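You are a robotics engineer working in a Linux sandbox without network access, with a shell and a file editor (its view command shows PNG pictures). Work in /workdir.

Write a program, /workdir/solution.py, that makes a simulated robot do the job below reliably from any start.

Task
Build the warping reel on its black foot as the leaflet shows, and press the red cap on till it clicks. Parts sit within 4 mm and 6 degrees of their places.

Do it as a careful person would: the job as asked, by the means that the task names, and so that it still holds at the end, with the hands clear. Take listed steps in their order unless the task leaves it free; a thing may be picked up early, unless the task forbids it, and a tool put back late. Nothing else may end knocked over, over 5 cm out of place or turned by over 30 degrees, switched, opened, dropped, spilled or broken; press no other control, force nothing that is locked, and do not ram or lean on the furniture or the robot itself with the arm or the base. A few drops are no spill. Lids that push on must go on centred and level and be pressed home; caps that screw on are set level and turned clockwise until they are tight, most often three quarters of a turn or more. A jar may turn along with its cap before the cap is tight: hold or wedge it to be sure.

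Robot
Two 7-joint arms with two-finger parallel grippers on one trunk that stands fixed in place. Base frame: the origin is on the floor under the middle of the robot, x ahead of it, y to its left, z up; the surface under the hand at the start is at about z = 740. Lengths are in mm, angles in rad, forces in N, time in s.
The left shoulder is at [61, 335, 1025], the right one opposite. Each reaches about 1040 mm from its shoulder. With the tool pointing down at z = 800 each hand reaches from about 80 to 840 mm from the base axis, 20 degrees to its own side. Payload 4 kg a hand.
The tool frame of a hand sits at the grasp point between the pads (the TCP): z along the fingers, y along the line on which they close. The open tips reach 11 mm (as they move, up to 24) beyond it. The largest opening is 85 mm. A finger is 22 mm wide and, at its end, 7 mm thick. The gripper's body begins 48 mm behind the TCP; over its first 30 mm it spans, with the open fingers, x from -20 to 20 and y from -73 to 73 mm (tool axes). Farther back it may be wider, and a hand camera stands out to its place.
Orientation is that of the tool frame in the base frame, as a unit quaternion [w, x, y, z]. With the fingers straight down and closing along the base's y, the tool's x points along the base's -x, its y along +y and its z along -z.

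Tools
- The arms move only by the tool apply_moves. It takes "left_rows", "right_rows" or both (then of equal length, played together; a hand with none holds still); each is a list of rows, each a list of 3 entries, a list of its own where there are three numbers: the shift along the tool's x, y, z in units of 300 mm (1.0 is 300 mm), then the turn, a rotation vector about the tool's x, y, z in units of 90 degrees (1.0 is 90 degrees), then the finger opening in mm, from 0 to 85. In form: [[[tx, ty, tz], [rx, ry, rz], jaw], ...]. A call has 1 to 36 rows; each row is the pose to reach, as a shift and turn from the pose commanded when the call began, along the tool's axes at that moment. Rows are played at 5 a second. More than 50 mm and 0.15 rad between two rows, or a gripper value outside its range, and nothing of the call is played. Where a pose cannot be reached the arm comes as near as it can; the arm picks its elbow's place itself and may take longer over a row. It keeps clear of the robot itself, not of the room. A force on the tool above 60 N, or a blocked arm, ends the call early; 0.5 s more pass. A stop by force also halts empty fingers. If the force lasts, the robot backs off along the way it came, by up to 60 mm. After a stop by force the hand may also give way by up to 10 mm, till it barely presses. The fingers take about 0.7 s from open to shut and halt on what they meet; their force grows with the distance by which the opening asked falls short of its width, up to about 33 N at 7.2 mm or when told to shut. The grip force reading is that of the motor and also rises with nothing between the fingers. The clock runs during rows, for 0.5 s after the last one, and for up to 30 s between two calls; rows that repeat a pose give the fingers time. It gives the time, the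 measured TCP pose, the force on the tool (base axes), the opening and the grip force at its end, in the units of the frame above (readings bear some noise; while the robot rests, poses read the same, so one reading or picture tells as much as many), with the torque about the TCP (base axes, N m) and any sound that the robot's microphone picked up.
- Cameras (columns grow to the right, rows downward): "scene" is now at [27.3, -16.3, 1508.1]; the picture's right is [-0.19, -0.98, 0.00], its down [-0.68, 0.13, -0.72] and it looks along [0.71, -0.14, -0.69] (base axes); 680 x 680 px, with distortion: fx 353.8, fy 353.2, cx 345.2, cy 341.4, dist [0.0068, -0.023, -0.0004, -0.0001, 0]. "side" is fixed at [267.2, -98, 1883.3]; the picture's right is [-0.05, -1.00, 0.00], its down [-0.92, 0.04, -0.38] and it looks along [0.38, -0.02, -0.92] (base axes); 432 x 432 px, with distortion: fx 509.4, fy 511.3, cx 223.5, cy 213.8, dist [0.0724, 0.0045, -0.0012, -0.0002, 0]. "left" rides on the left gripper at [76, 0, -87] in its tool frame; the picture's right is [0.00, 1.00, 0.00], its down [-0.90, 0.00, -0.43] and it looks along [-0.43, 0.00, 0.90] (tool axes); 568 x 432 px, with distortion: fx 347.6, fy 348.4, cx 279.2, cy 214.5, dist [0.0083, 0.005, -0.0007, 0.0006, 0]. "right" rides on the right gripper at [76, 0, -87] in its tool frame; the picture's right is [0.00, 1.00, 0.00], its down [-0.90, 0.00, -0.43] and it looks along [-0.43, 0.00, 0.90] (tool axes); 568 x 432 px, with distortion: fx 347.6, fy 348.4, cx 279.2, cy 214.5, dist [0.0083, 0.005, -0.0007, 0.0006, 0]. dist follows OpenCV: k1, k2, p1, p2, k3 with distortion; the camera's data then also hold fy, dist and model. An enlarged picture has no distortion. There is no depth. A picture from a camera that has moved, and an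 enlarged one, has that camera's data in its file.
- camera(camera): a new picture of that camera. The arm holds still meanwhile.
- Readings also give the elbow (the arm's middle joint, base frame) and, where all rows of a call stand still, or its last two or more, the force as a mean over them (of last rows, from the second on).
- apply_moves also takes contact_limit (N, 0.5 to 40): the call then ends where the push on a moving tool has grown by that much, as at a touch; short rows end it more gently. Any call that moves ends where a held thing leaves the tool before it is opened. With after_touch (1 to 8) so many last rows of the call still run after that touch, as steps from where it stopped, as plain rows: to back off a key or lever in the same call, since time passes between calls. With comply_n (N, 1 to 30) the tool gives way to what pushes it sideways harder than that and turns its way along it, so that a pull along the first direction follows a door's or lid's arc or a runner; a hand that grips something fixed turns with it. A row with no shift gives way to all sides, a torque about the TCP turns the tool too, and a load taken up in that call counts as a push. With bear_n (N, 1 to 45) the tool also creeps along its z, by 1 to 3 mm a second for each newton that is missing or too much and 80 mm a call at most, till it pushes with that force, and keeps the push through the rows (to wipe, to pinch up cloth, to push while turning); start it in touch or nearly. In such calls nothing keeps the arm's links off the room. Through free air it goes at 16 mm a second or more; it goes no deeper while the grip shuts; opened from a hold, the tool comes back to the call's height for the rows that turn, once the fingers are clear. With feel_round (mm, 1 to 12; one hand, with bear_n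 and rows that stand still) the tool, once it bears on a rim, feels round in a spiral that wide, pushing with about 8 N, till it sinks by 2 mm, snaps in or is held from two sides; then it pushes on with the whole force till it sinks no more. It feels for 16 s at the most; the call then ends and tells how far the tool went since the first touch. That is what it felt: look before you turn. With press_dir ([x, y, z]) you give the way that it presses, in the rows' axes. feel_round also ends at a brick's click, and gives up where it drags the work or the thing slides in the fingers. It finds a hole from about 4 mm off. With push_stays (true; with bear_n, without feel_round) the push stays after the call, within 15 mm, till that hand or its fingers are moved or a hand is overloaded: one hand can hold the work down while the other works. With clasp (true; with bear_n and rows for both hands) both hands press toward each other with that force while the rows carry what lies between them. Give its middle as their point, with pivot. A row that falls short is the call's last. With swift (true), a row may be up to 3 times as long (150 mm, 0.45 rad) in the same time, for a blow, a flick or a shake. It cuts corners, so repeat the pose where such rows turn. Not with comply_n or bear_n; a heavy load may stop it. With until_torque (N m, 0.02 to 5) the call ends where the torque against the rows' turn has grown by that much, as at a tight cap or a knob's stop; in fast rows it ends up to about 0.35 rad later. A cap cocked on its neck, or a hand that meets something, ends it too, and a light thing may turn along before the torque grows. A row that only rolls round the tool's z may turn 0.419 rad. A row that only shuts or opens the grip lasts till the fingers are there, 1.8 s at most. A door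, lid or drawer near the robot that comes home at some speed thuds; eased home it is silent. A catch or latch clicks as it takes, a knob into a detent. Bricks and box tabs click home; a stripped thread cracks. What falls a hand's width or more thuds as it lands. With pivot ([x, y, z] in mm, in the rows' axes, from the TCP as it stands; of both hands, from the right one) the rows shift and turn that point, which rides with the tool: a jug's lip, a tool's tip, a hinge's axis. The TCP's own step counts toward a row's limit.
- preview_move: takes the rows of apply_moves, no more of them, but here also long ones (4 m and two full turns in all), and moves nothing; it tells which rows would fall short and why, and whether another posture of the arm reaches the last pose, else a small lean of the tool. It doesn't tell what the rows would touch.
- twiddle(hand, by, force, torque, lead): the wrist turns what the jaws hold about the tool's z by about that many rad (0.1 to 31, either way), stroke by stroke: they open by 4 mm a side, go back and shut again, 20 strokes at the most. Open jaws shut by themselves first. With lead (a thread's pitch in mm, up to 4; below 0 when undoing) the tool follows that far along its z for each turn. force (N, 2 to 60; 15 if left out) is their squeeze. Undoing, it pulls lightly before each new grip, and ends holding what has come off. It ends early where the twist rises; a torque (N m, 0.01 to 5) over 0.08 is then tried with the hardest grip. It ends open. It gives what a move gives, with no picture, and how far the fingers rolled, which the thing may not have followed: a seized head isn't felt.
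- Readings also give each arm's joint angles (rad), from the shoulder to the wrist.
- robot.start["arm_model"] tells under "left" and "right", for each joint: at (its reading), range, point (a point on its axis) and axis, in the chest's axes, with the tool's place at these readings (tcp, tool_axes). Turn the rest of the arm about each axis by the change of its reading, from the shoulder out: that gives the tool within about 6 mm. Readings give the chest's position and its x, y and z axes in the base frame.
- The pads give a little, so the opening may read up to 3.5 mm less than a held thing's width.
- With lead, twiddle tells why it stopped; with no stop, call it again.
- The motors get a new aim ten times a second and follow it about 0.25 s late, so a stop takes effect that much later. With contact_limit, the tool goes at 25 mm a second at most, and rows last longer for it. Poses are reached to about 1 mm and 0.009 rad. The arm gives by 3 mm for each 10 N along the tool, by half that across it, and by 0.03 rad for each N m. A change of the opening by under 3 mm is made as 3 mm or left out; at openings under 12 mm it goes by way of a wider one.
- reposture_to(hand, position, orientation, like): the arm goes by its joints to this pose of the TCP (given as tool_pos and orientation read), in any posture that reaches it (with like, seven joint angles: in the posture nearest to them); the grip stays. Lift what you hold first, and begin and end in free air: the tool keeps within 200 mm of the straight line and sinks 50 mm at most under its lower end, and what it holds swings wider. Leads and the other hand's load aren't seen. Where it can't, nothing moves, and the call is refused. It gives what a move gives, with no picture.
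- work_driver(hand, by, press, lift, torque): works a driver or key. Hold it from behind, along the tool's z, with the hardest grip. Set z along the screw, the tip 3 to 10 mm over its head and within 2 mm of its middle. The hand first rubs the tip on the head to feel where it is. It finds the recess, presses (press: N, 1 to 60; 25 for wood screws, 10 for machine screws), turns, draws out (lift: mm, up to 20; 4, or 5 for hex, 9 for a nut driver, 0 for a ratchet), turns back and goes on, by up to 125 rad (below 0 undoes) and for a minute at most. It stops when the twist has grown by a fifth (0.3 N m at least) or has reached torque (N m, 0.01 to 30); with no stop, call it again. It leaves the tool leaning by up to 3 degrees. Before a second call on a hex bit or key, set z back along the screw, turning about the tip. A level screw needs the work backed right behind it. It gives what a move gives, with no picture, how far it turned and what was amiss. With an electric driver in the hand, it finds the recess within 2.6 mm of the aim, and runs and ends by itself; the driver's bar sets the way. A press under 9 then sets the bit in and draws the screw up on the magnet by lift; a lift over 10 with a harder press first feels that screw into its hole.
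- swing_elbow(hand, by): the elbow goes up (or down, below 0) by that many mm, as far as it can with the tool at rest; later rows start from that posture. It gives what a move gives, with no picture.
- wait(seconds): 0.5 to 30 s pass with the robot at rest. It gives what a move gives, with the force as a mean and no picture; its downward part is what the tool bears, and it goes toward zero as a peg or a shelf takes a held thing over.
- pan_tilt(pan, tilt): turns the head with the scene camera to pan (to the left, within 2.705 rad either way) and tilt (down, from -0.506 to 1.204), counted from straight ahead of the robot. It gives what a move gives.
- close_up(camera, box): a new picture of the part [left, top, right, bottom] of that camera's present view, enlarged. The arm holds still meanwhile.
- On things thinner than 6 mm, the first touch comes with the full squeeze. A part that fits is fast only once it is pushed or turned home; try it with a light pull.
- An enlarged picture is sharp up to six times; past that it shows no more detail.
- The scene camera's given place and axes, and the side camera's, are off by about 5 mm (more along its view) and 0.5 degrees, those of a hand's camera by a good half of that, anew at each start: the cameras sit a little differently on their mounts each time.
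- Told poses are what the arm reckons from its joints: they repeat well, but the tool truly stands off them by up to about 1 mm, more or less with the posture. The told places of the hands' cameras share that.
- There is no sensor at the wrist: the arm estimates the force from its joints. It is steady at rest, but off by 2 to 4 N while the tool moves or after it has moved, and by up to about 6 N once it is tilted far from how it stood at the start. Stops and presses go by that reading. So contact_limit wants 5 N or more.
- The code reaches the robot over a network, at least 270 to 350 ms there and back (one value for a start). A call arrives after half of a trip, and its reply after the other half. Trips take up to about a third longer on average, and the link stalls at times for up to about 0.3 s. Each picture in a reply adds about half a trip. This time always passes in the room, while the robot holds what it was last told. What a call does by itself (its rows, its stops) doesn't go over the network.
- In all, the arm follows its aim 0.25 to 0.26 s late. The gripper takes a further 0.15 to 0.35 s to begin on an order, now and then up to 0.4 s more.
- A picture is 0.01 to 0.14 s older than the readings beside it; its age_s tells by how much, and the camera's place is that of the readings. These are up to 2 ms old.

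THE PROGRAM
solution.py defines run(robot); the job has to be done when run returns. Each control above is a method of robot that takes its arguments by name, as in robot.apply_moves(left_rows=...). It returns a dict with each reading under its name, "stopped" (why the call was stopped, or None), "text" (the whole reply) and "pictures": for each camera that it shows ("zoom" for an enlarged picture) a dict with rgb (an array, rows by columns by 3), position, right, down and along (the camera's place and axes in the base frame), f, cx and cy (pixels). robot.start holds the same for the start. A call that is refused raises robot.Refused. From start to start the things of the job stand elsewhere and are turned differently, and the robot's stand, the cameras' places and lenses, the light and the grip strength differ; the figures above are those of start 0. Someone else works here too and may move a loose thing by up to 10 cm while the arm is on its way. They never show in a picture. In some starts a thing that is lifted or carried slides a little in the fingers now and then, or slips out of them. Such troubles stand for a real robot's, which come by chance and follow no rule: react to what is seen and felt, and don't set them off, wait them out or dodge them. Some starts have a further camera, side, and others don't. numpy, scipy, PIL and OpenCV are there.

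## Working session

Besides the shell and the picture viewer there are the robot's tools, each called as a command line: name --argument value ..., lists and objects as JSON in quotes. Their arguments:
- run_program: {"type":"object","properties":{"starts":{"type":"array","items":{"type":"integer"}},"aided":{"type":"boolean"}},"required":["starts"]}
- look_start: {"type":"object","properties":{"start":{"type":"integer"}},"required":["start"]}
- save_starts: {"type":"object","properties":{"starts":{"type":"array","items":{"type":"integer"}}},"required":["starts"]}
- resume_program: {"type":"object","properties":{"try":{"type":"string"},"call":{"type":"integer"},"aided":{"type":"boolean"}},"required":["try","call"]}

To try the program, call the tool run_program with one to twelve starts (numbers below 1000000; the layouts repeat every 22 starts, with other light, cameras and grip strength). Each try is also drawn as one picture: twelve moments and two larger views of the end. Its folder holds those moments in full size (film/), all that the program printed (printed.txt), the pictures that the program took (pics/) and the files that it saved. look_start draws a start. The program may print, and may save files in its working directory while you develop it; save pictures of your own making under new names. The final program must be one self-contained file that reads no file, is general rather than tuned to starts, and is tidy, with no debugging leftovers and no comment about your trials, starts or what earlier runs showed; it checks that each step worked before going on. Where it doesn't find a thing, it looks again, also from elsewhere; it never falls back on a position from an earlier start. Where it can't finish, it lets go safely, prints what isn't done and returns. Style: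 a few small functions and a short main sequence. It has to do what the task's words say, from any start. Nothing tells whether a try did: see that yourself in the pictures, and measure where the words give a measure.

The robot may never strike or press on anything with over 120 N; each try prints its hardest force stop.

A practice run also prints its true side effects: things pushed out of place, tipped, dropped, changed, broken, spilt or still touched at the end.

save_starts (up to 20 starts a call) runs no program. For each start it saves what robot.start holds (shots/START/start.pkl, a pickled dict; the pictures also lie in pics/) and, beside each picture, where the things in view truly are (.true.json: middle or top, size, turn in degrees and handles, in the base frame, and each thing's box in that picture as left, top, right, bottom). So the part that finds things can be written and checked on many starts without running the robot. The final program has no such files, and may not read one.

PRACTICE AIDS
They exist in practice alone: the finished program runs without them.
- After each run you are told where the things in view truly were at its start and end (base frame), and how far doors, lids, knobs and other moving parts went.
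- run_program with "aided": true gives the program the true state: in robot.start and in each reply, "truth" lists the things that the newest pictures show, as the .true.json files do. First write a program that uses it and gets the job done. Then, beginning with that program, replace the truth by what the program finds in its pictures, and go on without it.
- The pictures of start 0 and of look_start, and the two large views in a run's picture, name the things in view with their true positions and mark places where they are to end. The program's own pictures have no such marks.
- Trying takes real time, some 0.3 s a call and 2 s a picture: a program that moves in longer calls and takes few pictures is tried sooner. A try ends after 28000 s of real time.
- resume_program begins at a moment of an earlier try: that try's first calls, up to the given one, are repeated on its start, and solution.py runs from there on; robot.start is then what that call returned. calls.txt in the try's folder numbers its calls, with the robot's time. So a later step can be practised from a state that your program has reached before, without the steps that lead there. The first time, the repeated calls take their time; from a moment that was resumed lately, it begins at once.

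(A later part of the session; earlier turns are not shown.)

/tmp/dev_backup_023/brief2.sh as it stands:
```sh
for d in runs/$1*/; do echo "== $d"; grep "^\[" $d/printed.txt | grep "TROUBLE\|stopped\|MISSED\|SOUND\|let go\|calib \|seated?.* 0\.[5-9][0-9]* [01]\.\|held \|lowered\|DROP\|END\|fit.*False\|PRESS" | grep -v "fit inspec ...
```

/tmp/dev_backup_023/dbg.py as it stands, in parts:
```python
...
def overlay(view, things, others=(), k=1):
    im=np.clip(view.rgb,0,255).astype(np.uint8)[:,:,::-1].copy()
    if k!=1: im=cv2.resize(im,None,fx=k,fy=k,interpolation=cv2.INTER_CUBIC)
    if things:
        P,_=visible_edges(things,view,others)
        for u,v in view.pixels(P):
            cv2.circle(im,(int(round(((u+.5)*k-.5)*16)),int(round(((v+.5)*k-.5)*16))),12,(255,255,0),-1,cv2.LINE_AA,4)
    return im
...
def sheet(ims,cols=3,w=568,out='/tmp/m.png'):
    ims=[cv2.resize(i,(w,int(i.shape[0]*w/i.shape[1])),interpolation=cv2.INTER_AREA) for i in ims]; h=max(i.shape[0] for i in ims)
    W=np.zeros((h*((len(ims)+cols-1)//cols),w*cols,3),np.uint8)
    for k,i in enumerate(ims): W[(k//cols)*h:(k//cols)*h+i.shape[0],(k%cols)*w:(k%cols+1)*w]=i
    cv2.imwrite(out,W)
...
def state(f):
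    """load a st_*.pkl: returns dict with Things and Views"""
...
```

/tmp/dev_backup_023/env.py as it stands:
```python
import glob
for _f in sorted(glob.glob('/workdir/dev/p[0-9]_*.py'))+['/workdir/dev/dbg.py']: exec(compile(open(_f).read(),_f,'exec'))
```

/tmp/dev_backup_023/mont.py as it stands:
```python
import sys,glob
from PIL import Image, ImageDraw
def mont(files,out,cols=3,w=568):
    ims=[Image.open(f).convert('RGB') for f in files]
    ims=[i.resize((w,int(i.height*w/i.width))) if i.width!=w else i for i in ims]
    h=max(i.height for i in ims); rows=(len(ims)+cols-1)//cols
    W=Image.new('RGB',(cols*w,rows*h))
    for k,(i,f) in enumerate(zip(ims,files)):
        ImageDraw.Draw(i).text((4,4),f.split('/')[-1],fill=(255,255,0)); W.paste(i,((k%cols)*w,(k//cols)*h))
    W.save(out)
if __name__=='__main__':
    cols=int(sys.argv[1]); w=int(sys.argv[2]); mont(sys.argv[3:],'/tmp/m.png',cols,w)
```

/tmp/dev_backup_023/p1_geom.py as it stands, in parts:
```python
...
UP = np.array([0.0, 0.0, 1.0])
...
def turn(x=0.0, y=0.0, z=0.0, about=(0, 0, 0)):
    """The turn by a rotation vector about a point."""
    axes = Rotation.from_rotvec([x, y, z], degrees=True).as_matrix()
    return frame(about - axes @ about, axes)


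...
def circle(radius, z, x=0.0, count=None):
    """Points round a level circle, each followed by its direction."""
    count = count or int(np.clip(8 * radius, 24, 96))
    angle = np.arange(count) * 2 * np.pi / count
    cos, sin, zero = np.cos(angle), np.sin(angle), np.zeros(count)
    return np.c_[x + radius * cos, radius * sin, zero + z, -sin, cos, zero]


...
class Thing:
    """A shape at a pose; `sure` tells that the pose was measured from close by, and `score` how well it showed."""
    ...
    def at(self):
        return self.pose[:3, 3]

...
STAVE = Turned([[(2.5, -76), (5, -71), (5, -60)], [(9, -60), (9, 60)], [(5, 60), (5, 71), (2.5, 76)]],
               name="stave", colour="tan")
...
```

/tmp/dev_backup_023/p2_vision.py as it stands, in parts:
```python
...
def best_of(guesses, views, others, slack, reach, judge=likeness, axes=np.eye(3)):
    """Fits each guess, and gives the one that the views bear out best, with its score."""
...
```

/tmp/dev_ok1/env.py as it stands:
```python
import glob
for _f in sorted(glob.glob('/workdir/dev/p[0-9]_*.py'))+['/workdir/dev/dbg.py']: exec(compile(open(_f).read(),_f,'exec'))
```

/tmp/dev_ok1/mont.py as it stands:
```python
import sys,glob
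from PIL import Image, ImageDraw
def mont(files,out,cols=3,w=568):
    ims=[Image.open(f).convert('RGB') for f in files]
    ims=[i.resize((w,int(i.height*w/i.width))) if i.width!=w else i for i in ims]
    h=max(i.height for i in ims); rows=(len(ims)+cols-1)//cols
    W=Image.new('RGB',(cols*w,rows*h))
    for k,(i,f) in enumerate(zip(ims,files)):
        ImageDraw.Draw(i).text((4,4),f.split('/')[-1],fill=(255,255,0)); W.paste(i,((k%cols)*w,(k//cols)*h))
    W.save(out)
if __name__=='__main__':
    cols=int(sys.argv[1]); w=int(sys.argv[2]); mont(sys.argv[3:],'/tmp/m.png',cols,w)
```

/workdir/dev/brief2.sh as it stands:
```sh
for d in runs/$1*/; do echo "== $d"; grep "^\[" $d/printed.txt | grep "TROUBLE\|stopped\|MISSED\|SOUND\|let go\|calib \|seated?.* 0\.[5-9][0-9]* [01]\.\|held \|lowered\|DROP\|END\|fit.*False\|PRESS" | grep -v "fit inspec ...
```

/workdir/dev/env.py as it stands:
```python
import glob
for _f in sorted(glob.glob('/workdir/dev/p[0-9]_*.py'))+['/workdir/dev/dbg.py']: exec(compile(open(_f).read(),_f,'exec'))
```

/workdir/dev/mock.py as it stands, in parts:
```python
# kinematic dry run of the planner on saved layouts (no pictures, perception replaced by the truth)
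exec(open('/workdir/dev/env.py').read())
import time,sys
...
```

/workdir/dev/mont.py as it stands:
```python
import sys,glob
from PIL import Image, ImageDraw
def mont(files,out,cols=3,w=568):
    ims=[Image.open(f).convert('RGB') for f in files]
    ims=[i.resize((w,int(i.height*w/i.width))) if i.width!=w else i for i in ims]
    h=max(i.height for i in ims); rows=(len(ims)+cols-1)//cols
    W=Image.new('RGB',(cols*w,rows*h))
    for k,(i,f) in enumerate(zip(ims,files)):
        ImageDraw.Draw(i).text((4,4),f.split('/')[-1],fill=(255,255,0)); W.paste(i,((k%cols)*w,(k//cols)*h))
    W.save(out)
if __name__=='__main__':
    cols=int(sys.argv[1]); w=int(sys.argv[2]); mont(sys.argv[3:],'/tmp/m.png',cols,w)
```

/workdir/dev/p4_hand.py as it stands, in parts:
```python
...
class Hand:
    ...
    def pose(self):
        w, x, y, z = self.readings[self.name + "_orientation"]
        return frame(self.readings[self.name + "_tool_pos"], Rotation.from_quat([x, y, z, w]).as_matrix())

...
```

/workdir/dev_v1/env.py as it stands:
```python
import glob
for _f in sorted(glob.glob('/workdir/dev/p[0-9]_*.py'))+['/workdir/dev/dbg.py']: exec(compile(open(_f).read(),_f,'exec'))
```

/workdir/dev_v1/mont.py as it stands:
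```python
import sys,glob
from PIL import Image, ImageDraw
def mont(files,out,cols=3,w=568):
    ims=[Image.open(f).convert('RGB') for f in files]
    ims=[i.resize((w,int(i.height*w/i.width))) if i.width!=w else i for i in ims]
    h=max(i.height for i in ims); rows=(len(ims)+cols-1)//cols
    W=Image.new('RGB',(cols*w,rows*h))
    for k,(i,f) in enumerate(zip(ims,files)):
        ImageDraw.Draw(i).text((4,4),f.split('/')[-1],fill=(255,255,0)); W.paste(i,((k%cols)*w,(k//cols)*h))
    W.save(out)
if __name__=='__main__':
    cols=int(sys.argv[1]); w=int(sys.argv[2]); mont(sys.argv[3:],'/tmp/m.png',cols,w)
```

View /workdir/runs/024_start19/film.png

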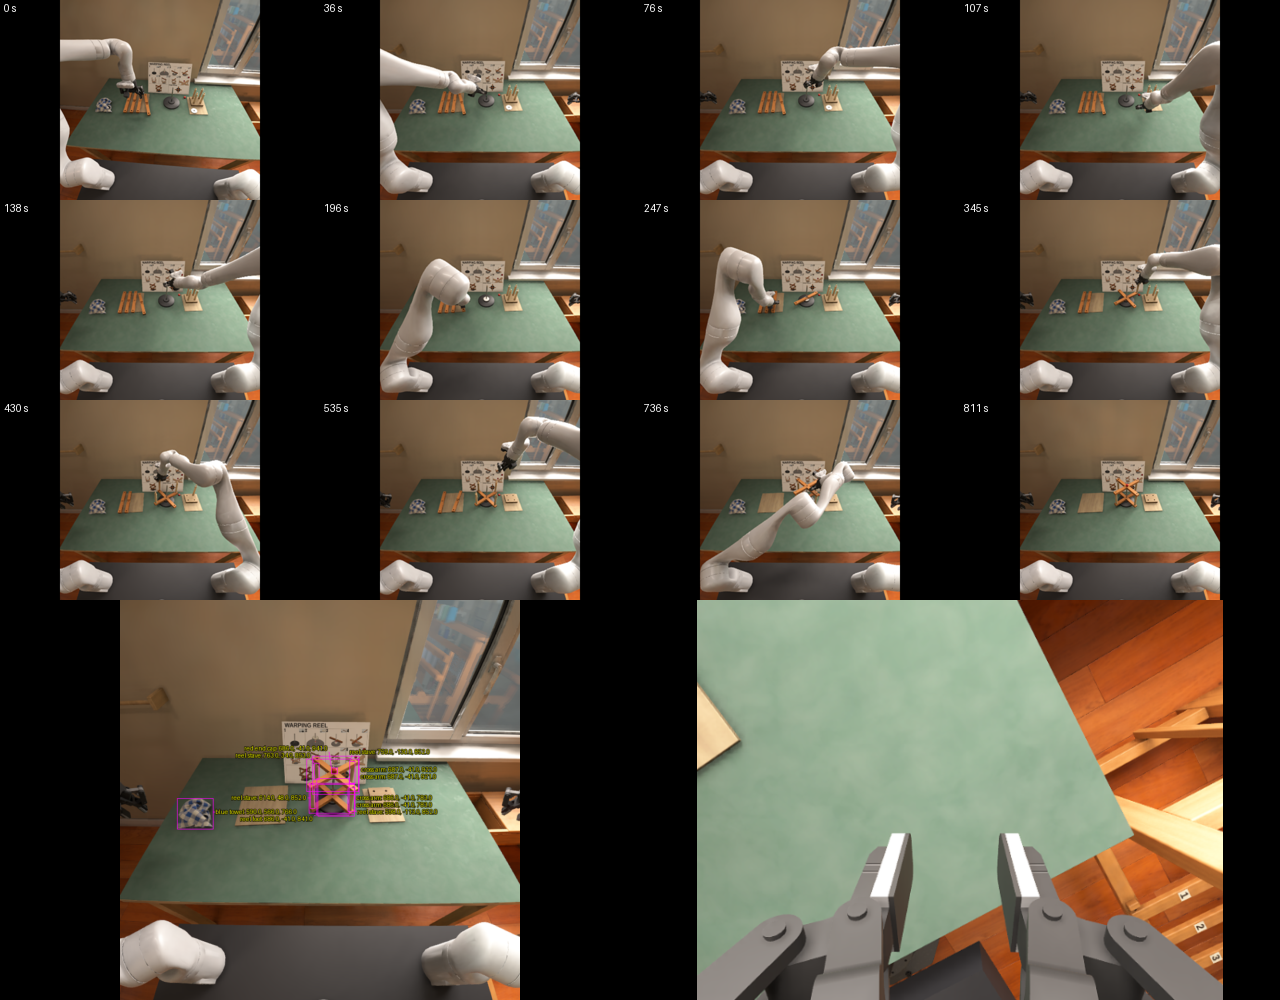

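```bash
cd /workdir; bash dev/brief2.sh 024 | grep "==\|TROUBLE\|slip\|MISSED"; bash dev/brief2.sh 024_start19; ls runs/024_start19/film runs/024_start19/ov*
```

```text
== runs/024_start14/
[272s #102] TROUBLE the cross arm slipped out of the fingers
[626s #261] TROUBLE the cross arm doesn't go home
[644s #270] TROUBLE the cross arm doesn't go home
== runs/024_start15/
== runs/024_start16/
== runs/024_start17/
[210s #68] TROUBLE something is in the way of the fingers at the cross arm
== runs/024_start18/
== runs/024_start19/
[518s #233] TROUBLE the cross arm slipped out of the fingers
[662s #294] TROUBLE the cross arm doesn't go home
[699s #310] TROUBLE the cross arm doesn't go home
[807s #359]    MISSED right [ 3.3 -0.7 -5.1] [-0.6 -0.4 -0.5] [0.246, 0.112, 0.953, 1.852, -0.148, 0.976, 0.243] at [400.0, -560.0, 1030.0] 
== runs/024_start24/
[216s #78] TROUBLE the cross arm slipped out of the fingers
[217s #79] TROUBLE the left hand was held up on its way
== runs/024_start32/
[665s #273] TROUBLE there is no cap that can be taken
[706s #280] TROUBLE there is no cap that can be taken
== runs/024_start19/
[52s #15] calib left [ 1.73 -1.62  2.46] [-0.08 -0.04 -0.  ] foot [686.7, -40.6, 740.0] lean [0.0, 0.0]
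[82s #26] calib right [ 0.29 -0.24  3.62] [ 0.06  0.02 -0.03] foot [685.8, -41.9, 740.0] lean [0.0, 0.0]
[134s #49] held bearing ring [639.0, -70.0, 960.1] lean [0.3, -0.1] moved [ 0.3  0.8 -0.1] [0.  0.2 0.1] 0.94
[158s #59] lowered: True off [ 0.2 -0.3  1.5] [-0.7, 2.0, 3.5]
[161s #62]    seated? bearing ring [686.1, -41.6, 771.8] lean [0.2, 0.2] 0.84 1.0
[205s #79] held cross arm [711.2, -25.4, 963.8] lean [0.2, -0.9] moved [ 1.   0.2 -0.1] [0.5 0.4 0. ] 0.87
[226s #90]    stopped: row 12 (left hand) force
[230s #90]    held at [688.  -41.  787.4] [1.3, 0.2, 0.9]
[230s #90] lowered: True off [0.8 0.1 4.4] [1.3, 0.2, 0.9]
[233s #93]    seated? cross arm [687.9, -41.0, 782.8] lean [-0.0, -0.3] 0.76 1.0
[262s #107] held cross arm [669.0, -17.8, 963.7] lean [-1.0, -0.5] DOWN moved [0.1 0.1 0.3] [-0.7  0.9 -0.2] 0.92
[291s #118]    PRESS {'contact_limit': 16} [642.9 -71.6 813.3] [643.5 -70.4 813.2] [0.6, -1.3, -2.2] None
[299s #119]    PRESS {'contact_limit': 16} [642.9 -71.6 805.4] [643.6 -70.5 805.1] [1.6, 0.1, -1.2] None
[301s #120] lowered: True off [0.6 0.  4. ] [-0.5, 0.5, 4.9]
[306s #123]    let go [-0.4  0.3 -3.8]
[306s #124]    seated? cross arm [686.9, -40.9, 784.1] lean [0.6, 0.7] DOWN 0.81 1.0
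[345s #143] held stave [733.8, -143.3, 883.8] lean [-0.0, -0.3] moved [-0.2  0.8  0.3] [0.2 0.  0. ] 0.72
[358s #150] lowered: True off [ 0.3  0.3 -0.8] [-0.3, 1.7, 2.0]
[361s #153]    seated? stave [750.4, -136.5, 852.6] lean [0.2, -0.1] 0.72 1.0
[384s #164] held stave [601.4, 44.9, 884.4] lean [0.1, 0.0] moved [0.4 0.9 1. ] [-0.1 -0.   0. ] 0.69
[397s #171] lowered: True off [ 0.2  0.5 -0.9] [1.3, 0.4, 3.3]
[401s #174]    seated? stave [618.7, 52.0, 852.8] lean [0.4, 0.0] 0.76 1.0
[427s #185] held stave [762.5, 16.2, 884.6] lean [-0.2, -0.1] moved [0.2 0.6 1. ] [-0.1 -0.1 -0. ] 0.72
[440s #192] lowered: True off [ 0.2  0.5 -1.5] [-1.5, 1.3, 1.5]
[443s #195]    seated? stave [780.1, 23.1, 852.8] lean [0.4, 0.1] 0.7 1.0
[473s #211] held stave [571.9, -117.2, 884.2] lean [0.1, -0.2] moved [0.3 0.5 1.3] [-0.1  0.   0. ] 0.69
[486s #218] lowered: True off [ 0.1  0.2 -1.3] [0.5, 2.5, 1.5]
[490s #221]    seated? stave [597.8, -111.0, 853.2] lean [0.6, 2.6] 0.75 0.9
[513s #233]    stopped: row 17 (left hand): the held thing left the tool
[513s #233]    SOUND 'heard' thud ['heard: thud']
[518s #233] TROUBLE the cross arm slipped out of the fingers
[571s #252] held cross arm [709.7, -22.7, 965.2] lean [0.1, -0.4] moved [ 0.9 -0.1  0.6] [ 0.5  0.4 -0.1] 0.85
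[586s #259] lowered: True off [ 0.5  0.2 -0.2] [0.1, -2.2, 4.4]
[589s #262]    seated? cross arm [687.8, -41.3, 920.8] lean [0.2, -0.3] 0.83 1.0
[630s #283] held cross arm [668.6, -17.7, 962.8] lean [-0.4, -0.1] DOWN moved [ 0.5  0.5 -0.8] [-0.2  0.2 -0.1] 0.9
[650s #291]    PRESS {'contact_limit': 16} [645.1 -75.3 951.5] [644.9 -75.5 952.2] [1.5, -0.8, -1.9] None
[658s #292]    PRESS {'contact_limit': 16} [645.1 -75.3 943.1] [644.  -76.8 949.7] [-1.2, 0.4, 8.9] None
[658s #293]    stopped: row 5 (left hand) force
[660s #293]    held at [685.9 -42.  932.3] [-0.2, -0.6, 2.6]
[660s #293] lowered: False off [-1.  -1.5 11.3] [-0.2, -0.6, 2.6]
[662s #294] TROUBLE the cross arm doesn't go home
[664s #297] held cross arm [667.6, -16.4, 964.1] lean [-1.0, -0.7] DOWN moved [-0.8 -0.5  0.1] [-0.9  1.1  0.1] 0.89
[683s #305]    PRESS {'contact_limit': 16} [644.8 -74.3 951.5] [645.1 -73.8 951.5] [-1.3, 0.6, -0.5] None
[691s #306]    PRESS {'contact_limit': 16} [644.8 -74.3 942.7] [644.1 -75.2 947. ] [-0.3, -2.3, 7.4] None
[691s #307]    stopped: row 6 (left hand) force
[693s #307]    held at [686.5 -41.2 928.4] [-0.5, -1.6, 0.9]
[693s #308]    stopped: row 5 (left hand) force
[695s #308]    held at [686.2 -41.  928.2] [0.3, -1.4, 0.3]
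[695s #309]    stopped: row 5 (left hand) force
[697s #309]    held at [685.9 -41.  928.3] [-0.4, -1.1, 1.3]
[697s #309] lowered: False off [-0.8 -0.5  7.3] [-0.4, -1.1, 1.3]
[699s #310] TROUBLE the cross arm doesn't go home
[700s #313] held cross arm [668.6, -15.7, 967.7] lean [3.6, 3.0] DOWN moved [0.2 0.3 3.1] [ 2.8 -3.5  0.1] 0.9
[721s #321]    PRESS {'contact_limit': 16} [646.  -74.  951.3] [645.5 -73.3 951.4] [2.0, -0.6, -2.1] None
[728s #322]    PRESS {'contact_limit': 16} [646.  -74.  943.9] [645.8 -74.1 944.1] [-0.2, -2.3, -2.4] None
[730s #323] lowered: True off [ 0.3 -0.1  1.5] [0.4, -2.2, 3.4]
[734s #326]    seated? cross arm [687.5, -40.2, 921.7] lean [-0.1, 0.0] DOWN 0.85 1.0
[778s #345] held cap [657.8, -56.1, 966.1] lean [-8.2, -3.5] moved [-1.5 -0.1  1.1] [ 3.2 -7.8 -0.1] 0.83
[788s #352]    stopped: row 10 (right hand) force
[791s #352]    held at [686.5 -41.8 943.7] [0.8, -0.4, 2.0]
[791s #352] lowered: True off [ 0.4 -0.1  2.7] [0.8, -0.4, 2.0]
[791s #353]    SOUND 'heard' snap ['heard: snap']
[793s #353]    PRESS {'bear_n': 14} [683.  -44.6 960.9] [682.9 -44.5 959.6] [-3.0, -1.6, 14.7] None
[795s #354]    PRESS {'bear_n': 2} [682.9 -44.5 959.6] [683.  -44.4 959.7] [0.8, 0.5, 1.2] None
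[807s #359]    MISSED right [ 3.3 -0.7 -5.1] [-0.6 -0.4 -0.5] [0.246, 0.112, 0.953, 1.852, -0.148, 0.976, 0.243] at [400.0, -560.0, 1030.0] 
[811s #361] END wall 1323 cpu 74
runs/024_start19/ov_007_scan.jpg
runs/024_start19/ov_029_scan.jpg
runs/024_start19/ov_034_scan.jpg
runs/024_start19/ov_036_take.jpg
runs/024_start19/ov_049_seat.jpg
runs/024_start19/ov_062_seated.jpg
runs/024_start19/ov_068_scan.jpg
runs/024_start19/ov_070_take.jpg
runs/024_start19/ov_079_seat.jpg
runs/024_start19/ov_093_seated.jpg
runs/024_start19/ov_096_take.jpg
runs/024_start19/ov_107_seat.jpg
runs/024_start19/ov_124_seated.jpg
runs/024_start19/ov_131_scan.jpg
runs/024_start19/ov_133_take.jpg
runs/024_start19/ov_143_seat.jpg
runs/024_start19/ov_153_seated.jpg
runs/024_start19/ov_156_take.jpg
runs/024_start19/ov_164_seat.jpg
runs/024_start19/ov_174_seated.jpg
runs/024_start19/ov_177_take.jpg
runs/024_start19/ov_185_seat.jpg
runs/024_start19/ov_195_seated.jpg
runs/024_start19/ov_198_take.jpg
runs/024_start19/ov_211_seat.jpg
runs/024_start19/ov_221_seated.jpg
runs/024_start19/ov_225_take.jpg
runs/024_start19/ov_236_scan.jpg
runs/024_start19/ov_240_scan.jpg
runs/024_start19/ov_244_take.jpg
runs/024_start19/ov_252_seat.jpg
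runs/024_start19/ov_262_seated.jpg
runs/024_start19/ov_267_scan.jpg
runs/024_start19/ov_269_take.jpg
runs/024_start19/ov_283_seat.jpg
runs/024_start19/ov_297_seat.jpg
runs/024_start19/ov_313_seat.jpg
runs/024_start19/ov_326_seated.jpg
runs/024_start19/ov_334_scan.jpg
runs/024_start19/ov_336_take.jpg
runs/024_start19/ov_345_seat.jpg

runs/024_start19/film:
00_0s.png
01_36s.png
02_76s.png
03_107s.png
04_138s.png
05_196s.png
06_247s.png
07_345s.png
08_430s.png
09_535s.png
10_736s.png
11_811s.png
```

```bash
cd /workdir/runs/024_start19; python3 ../../dev/mont.py 1 1136 ov_283_seat.jpg ov_297_seat.jpg ov_313_seat.jpg; cp /tmp/m.png /tmp/m1.png; python3 ../../dev/mont.py 2 760 ov_262_seated.jpg ov_326_seated.jpg; grep "^\[" printed.txt | sed -n '/#25[0-9]\]/,/#327\]/p' | cut -c1-200 | grep -v "CPU\|  cross arm \["
```

```text
[571s #252] held cross arm [709.7, -22.7, 965.2] yaw -49.7 lean [0.1, -0.4] moved [ 0.9 -0.1  0.6] [ 0.5  0.4 -0.1] 0.85
[571s #252]    fit follow_foot foot [687.0, -41.2, 740.0] yaw -0.0 lean [0.0, 0.0] True 0.8
[571s #252]    fit measure_seat x [687.2, -41.2, 740.1] yaw 0.0 lean [0.0, -0.0] True 0.62
[571s #252] seat [687.2 -41.2 921. ] at [674.2, 17.9, 982.8] head -50 tilt 35 [-0.091, 0.761, -0.813, 1.365, 0.452, 0.639, 0.176]
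[581s #258] over: off [-0.3 -0.2 37.5]
[586s #259] lowered: True off [ 0.5  0.2 -0.2] [0.1, -2.2, 4.4]
[589s #262]    seated? cross arm [687.8, -41.3, 920.8] yaw -49.7 lean [0.2, -0.3] 0.83 1.0
[591s #263] SAVED 8 built
[598s #267]    fit inspect rack [671.2, -280.9, 740.0] yaw 2.6 lean [0.0, 0.0] False 0.0
[598s #267] scan 2 cross arm sure
[598s #267] TAKE cross arm [662.7, 371.1, 756.5] yaw 3.4 lean [-0.4, 0.7] DOWN at [609.0, 367.6, 774.3] head 3 tilt 42
[604s #269]    fit take cross arm [662.6, 371.8, 756.5] yaw 3.5 lean [-0.6, 0.7] DOWN True 0.91
[619s #279] took left 25.9 at [609.4, 367.7, 819.9] head 4 tilt 41 [0.035, 0.67, 0.143, 2.204, 0.155, -0.459, -0.182]
[630s #281]    travel left [0.18, 0.98] now 0.97 [1.183, 1.033, 0.867, 0.833, 0.003, 1.309, -1.379]
[630s #283] held cross arm [668.6, -17.7, 962.8] yaw 38.4 lean [-0.4, -0.1] DOWN moved [ 0.5  0.5 -0.8] [-0.2  0.2 -0.1] 0.9
[630s #283]    fit follow_foot foot [687.1, -40.5, 740.0] yaw 0.0 lean [-0.0, -0.0] True 0.65
[630s #283]    fit measure_seat x [686.9, -40.6, 740.0] yaw -0.0 lean [0.0, -0.0] True 0.57
[630s #283] seat [686.9 -40.6 921. ] at [626.1, -51.5, 981.2] head 39 tilt 42 [1.183, 1.033, 0.867, 0.833, 0.003, 1.309, -1.379]
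[640s #289] over: off [ 0.3  0.2 37.6]
[650s #291]    PRESS {'contact_limit': 16} [645.1 -75.3 951.5] [644.9 -75.5 952.2] [1.5, -0.8, -1.9] None
[658s #292]    PRESS {'contact_limit': 16} [645.1 -75.3 943.1] [644.  -76.8 949.7] [-1.2, 0.4, 8.9] None
[658s #293]    stopped: stopped in row 5 (left hand): the force on the tool changed by as much as was asked; the commanded pose now li
[660s #293]    held at [685.9 -42.  932.3] [-0.2, -0.6, 2.6]
[660s #293] lowered: False off [-1.  -1.5 11.3] [-0.2, -0.6, 2.6]
[662s #294] TROUBLE the cross arm doesn't go home
[664s #297] held cross arm [667.6, -16.4, 964.1] yaw 39.2 lean [-1.0, -0.7] DOWN moved [-0.8 -0.5  0.1] [-0.9  1.1  0.1] 0.89
[664s #297]    fit follow_foot foot [686.8, -40.5, 740.0] yaw 0.0 lean [-0.0, -0.0] True 0.66
[664s #297]    fit measure_seat x [686.7, -40.5, 740.0] yaw -0.0 lean [0.0, 0.0] True 0.58
[664s #297] seat [686.7 -40.5 921. ] at [626.2, -50.3, 981.9] head 39 tilt 43 [1.178, 1.033, 0.85, 0.827, 0.03, 1.316, -1.4]
[673s #303] over: off [ 0.6 -0.  38.3]
[683s #305]    PRESS {'contact_limit': 16} [644.8 -74.3 951.5] [645.1 -73.8 951.5] [-1.3, 0.6, -0.5] None
[691s #306]    PRESS {'contact_limit': 16} [644.8 -74.3 942.7] [644.1 -75.2 947. ] [-0.3, -2.3, 7.4] None
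[691s #307]    stopped: stopped in row 6 (left hand): the force on the tool changed by as much as was asked; the commanded pose now li
[693s #307]    held at [686.5 -41.2 928.4] [-0.5, -1.6, 0.9]
[693s #308]    stopped: stopped in row 5 (left hand): the force on the tool changed by as much as was asked; the commanded pose now li
[695s #308]    held at [686.2 -41.  928.2] [0.3, -1.4, 0.3]
[695s #309]    stopped: stopped in row 5 (left hand): the force on the tool changed by as much as was asked; the commanded pose now li
[697s #309]    held at [685.9 -41.  928.3] [-0.4, -1.1, 1.3]
[697s #309] lowered: False off [-0.8 -0.5  7.3] [-0.4, -1.1, 1.3]
[699s #310] TROUBLE the cross arm doesn't go home
[700s #313] held cross arm [668.6, -15.7, 967.7] yaw 39.0 lean [3.6, 3.0] DOWN moved [0.2 0.3 3.1] [ 2.8 -3.5  0.1] 0.9
[700s #313]    fit follow_foot foot [686.9, -40.2, 740.0] yaw 0.0 lean [0.0, -0.0] True 0.63
[700s #313]    fit measure_seat x [686.9, -40.5, 740.0] yaw -0.0 lean [0.0, 0.0] True 0.57
[700s #313] seat [686.9 -40.5 921. ] at [626.5, -49.9, 981.0] head 39 tilt 44 [1.189, 1.033, 0.836, 0.845, 0.066, 1.299, -1.421]
[710s #319] over: off [ 0.5  0.2 37.5]
[721s #321]    PRESS {'contact_limit': 16} [646.  -74.  951.3] [645.5 -73.3 951.4] [2.0, -0.6, -2.1] None
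[728s #322]    PRESS {'contact_limit': 16} [646.  -74.  943.9] [645.8 -74.1 944.1] [-0.2, -2.3, -2.4] None
[730s #323] lowered: True off [ 0.3 -0.1  1.5] [0.4, -2.2, 3.4]
[734s #326]    seated? cross arm [687.5, -40.2, 921.7] yaw 39.2 lean [-0.1, 0.0] DOWN 0.85 1.0
[736s #327] SAVED 9 built
```

View /tmp/m1.png

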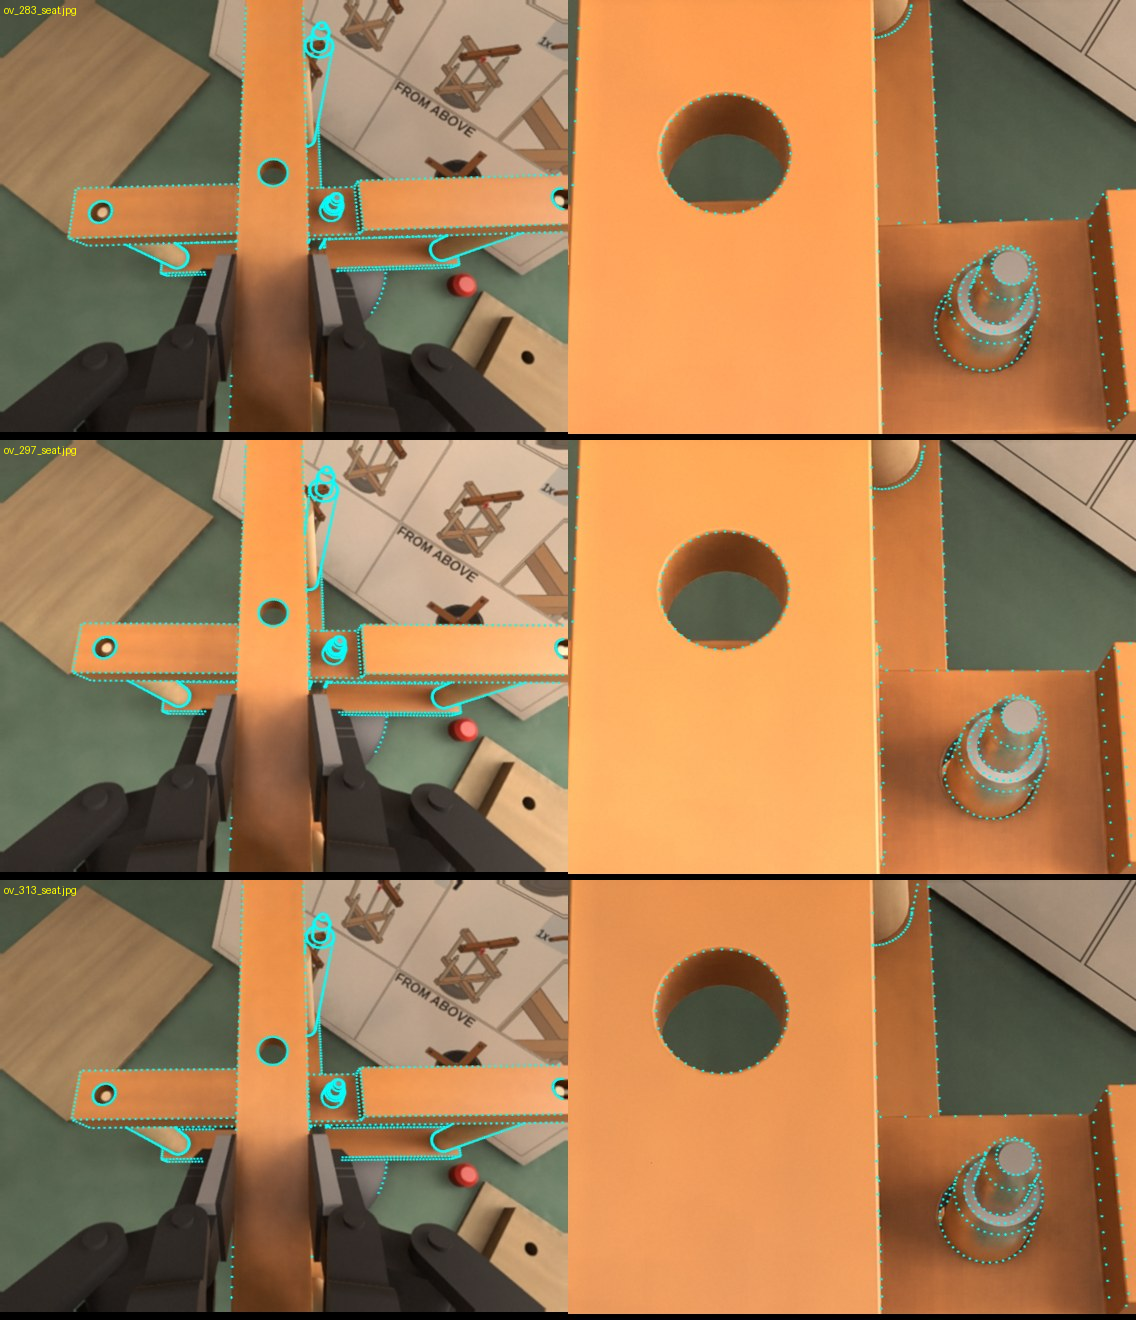

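View /tmp/m.png

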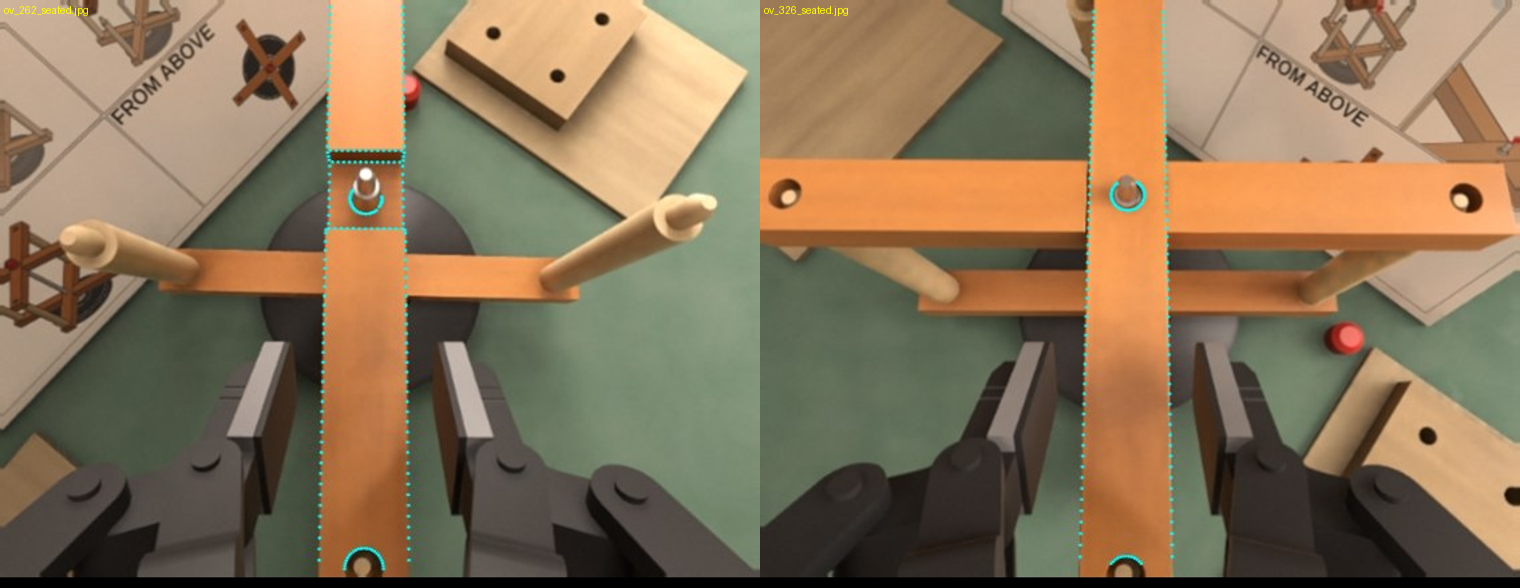

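```bash
cd /workdir; cat > /tmp/t2.py <<'E'
exec(open('/workdir/dev/env.py').read())
import sys
d=sys.argv[1]; lo,hi=int(sys.argv[2]),int(sys.argv[3]); ims=[]
for f in sorted(glob.glob(d+'/st_*.pkl')):
    n=int(f.split('st_')[-1][:3])
    if not lo<=n<=hi or any(k in f for k in ('RING','CAP','scan_STAVE','take')): continue
    s=state(f); st=[t for t in s['built'] if t.shape is STAVE]; held=[h for h in s['held'].values() if h]
    out=[]
    for t in st:
        others=[o for o in s['fixed'] if o is not t]+held+([s['thing']] if s['thing'] and 'seated' in f else [])
        g=[Thing(STAVE,turn(*lean,about=t.at-69*UP)@t.pose) for lean in [np.zeros(3),*circle(3,0,count=6)[:,:3],*circle(6,0,count=10)[:,:3]]]
        b,sc=best_of(g,s['views'][:1] if 'held' in f else s['views'],others,(1,1,0.5,2,2,0),0)
        out.append(f"{np.round(t.at[:2]).tolist()} lean {np.round(np.degrees(b.pose[:2,2]),1).tolist()} {sc:.2f}")
    print(os.path.basename(f),' | '.join(out))
    for v in s['views'][:1] if 'held' in f else s['views']:
        im=overlay(v,st,[o for o in s['fixed'] if o not in st]+held) if st else overlay(v,[]); cv2.putText(im,os.path.basename(f),(5,20),0,0.6,(0,255,255),2); ims.append(im)
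sheet(ims,3,500)
E
python3 /tmp/t2.py runs/024_start19 195 283
```

```text
st_195_seated.pkl [752.0, -138.0] lean [-0.0, -0.0] 0.00 | [620.0, 53.0] lean [0.0, -0.0] 0.00
st_211_held.pkl [752.0, -138.0] lean [-0.7, 1.4] 0.35 | [620.0, 53.0] lean [-0.4, -2.4] 0.41 | [779.0, 23.0] lean [0.0, 0.0] 0.00
st_221_seated.pkl [752.0, -136.0] lean [0.0, -0.0] 0.00 | [619.0, 53.0] lean [0.0, -0.0] 0.00 | [779.0, 23.0] lean [0.0, 0.0] 0.00
st_236_scan_ARM.pkl [761.0, -130.0] lean [-1.7, 5.8] 0.36 | [611.0, 47.0] lean [4.1, 0.8] 0.23 | [775.0, 29.0] lean [5.7, -3.6] 0.47 | [595.0, -114.0] lean [-0.4, -7.4] 0.40
st_240_scan_ARM.pkl [761.0, -130.0] lean [0.1, 0.4] 0.63 | [611.0, 47.0] lean [-0.0, 0.0] 0.61 | [775.0, 29.0] lean [-3.2, 5.2] 0.35 | [595.0, -114.0] lean [1.5, 2.5] 0.65
st_252_held.pkl [761.0, -130.0] lean [-0.5, 0.9] 0.73 | [611.0, 47.0] lean [-3.5, -4.8] 0.03 | [775.0, 29.0] lean [-4.1, 3.8] 0.38 | [595.0, -114.0] lean [0.6, 0.7] 0.64
st_262_seated.pkl [762.0, -129.0] lean [-3.5, -4.8] 0.05 | [612.0, 47.0] lean [3.1, 2.2] 0.39 | [776.0, 30.0] lean [-4.0, 3.2] 0.40 | [597.0, -113.0] lean [-0.0, -0.2] 0.69
st_267_scan_ARM.pkl [762.0, -129.0] lean [-0.0, -0.0] 0.00 | [612.0, 47.0] lean [-0.0, -0.0] 0.00 | [776.0, 30.0] lean [0.0, 0.0] 0.00 | [597.0, -113.0] lean [0.0, 0.0] 0.00
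st_283_held.pkl [762.0, -129.0] lean [4.2, 3.0] 0.46 | [612.0, 47.0] lean [5.3, 1.1] 0.55 | [776.0, 30.0] lean [-4.9, -1.5] 0.43 | [597.0, -113.0] lean [0.0, 0.0] 0.00
```

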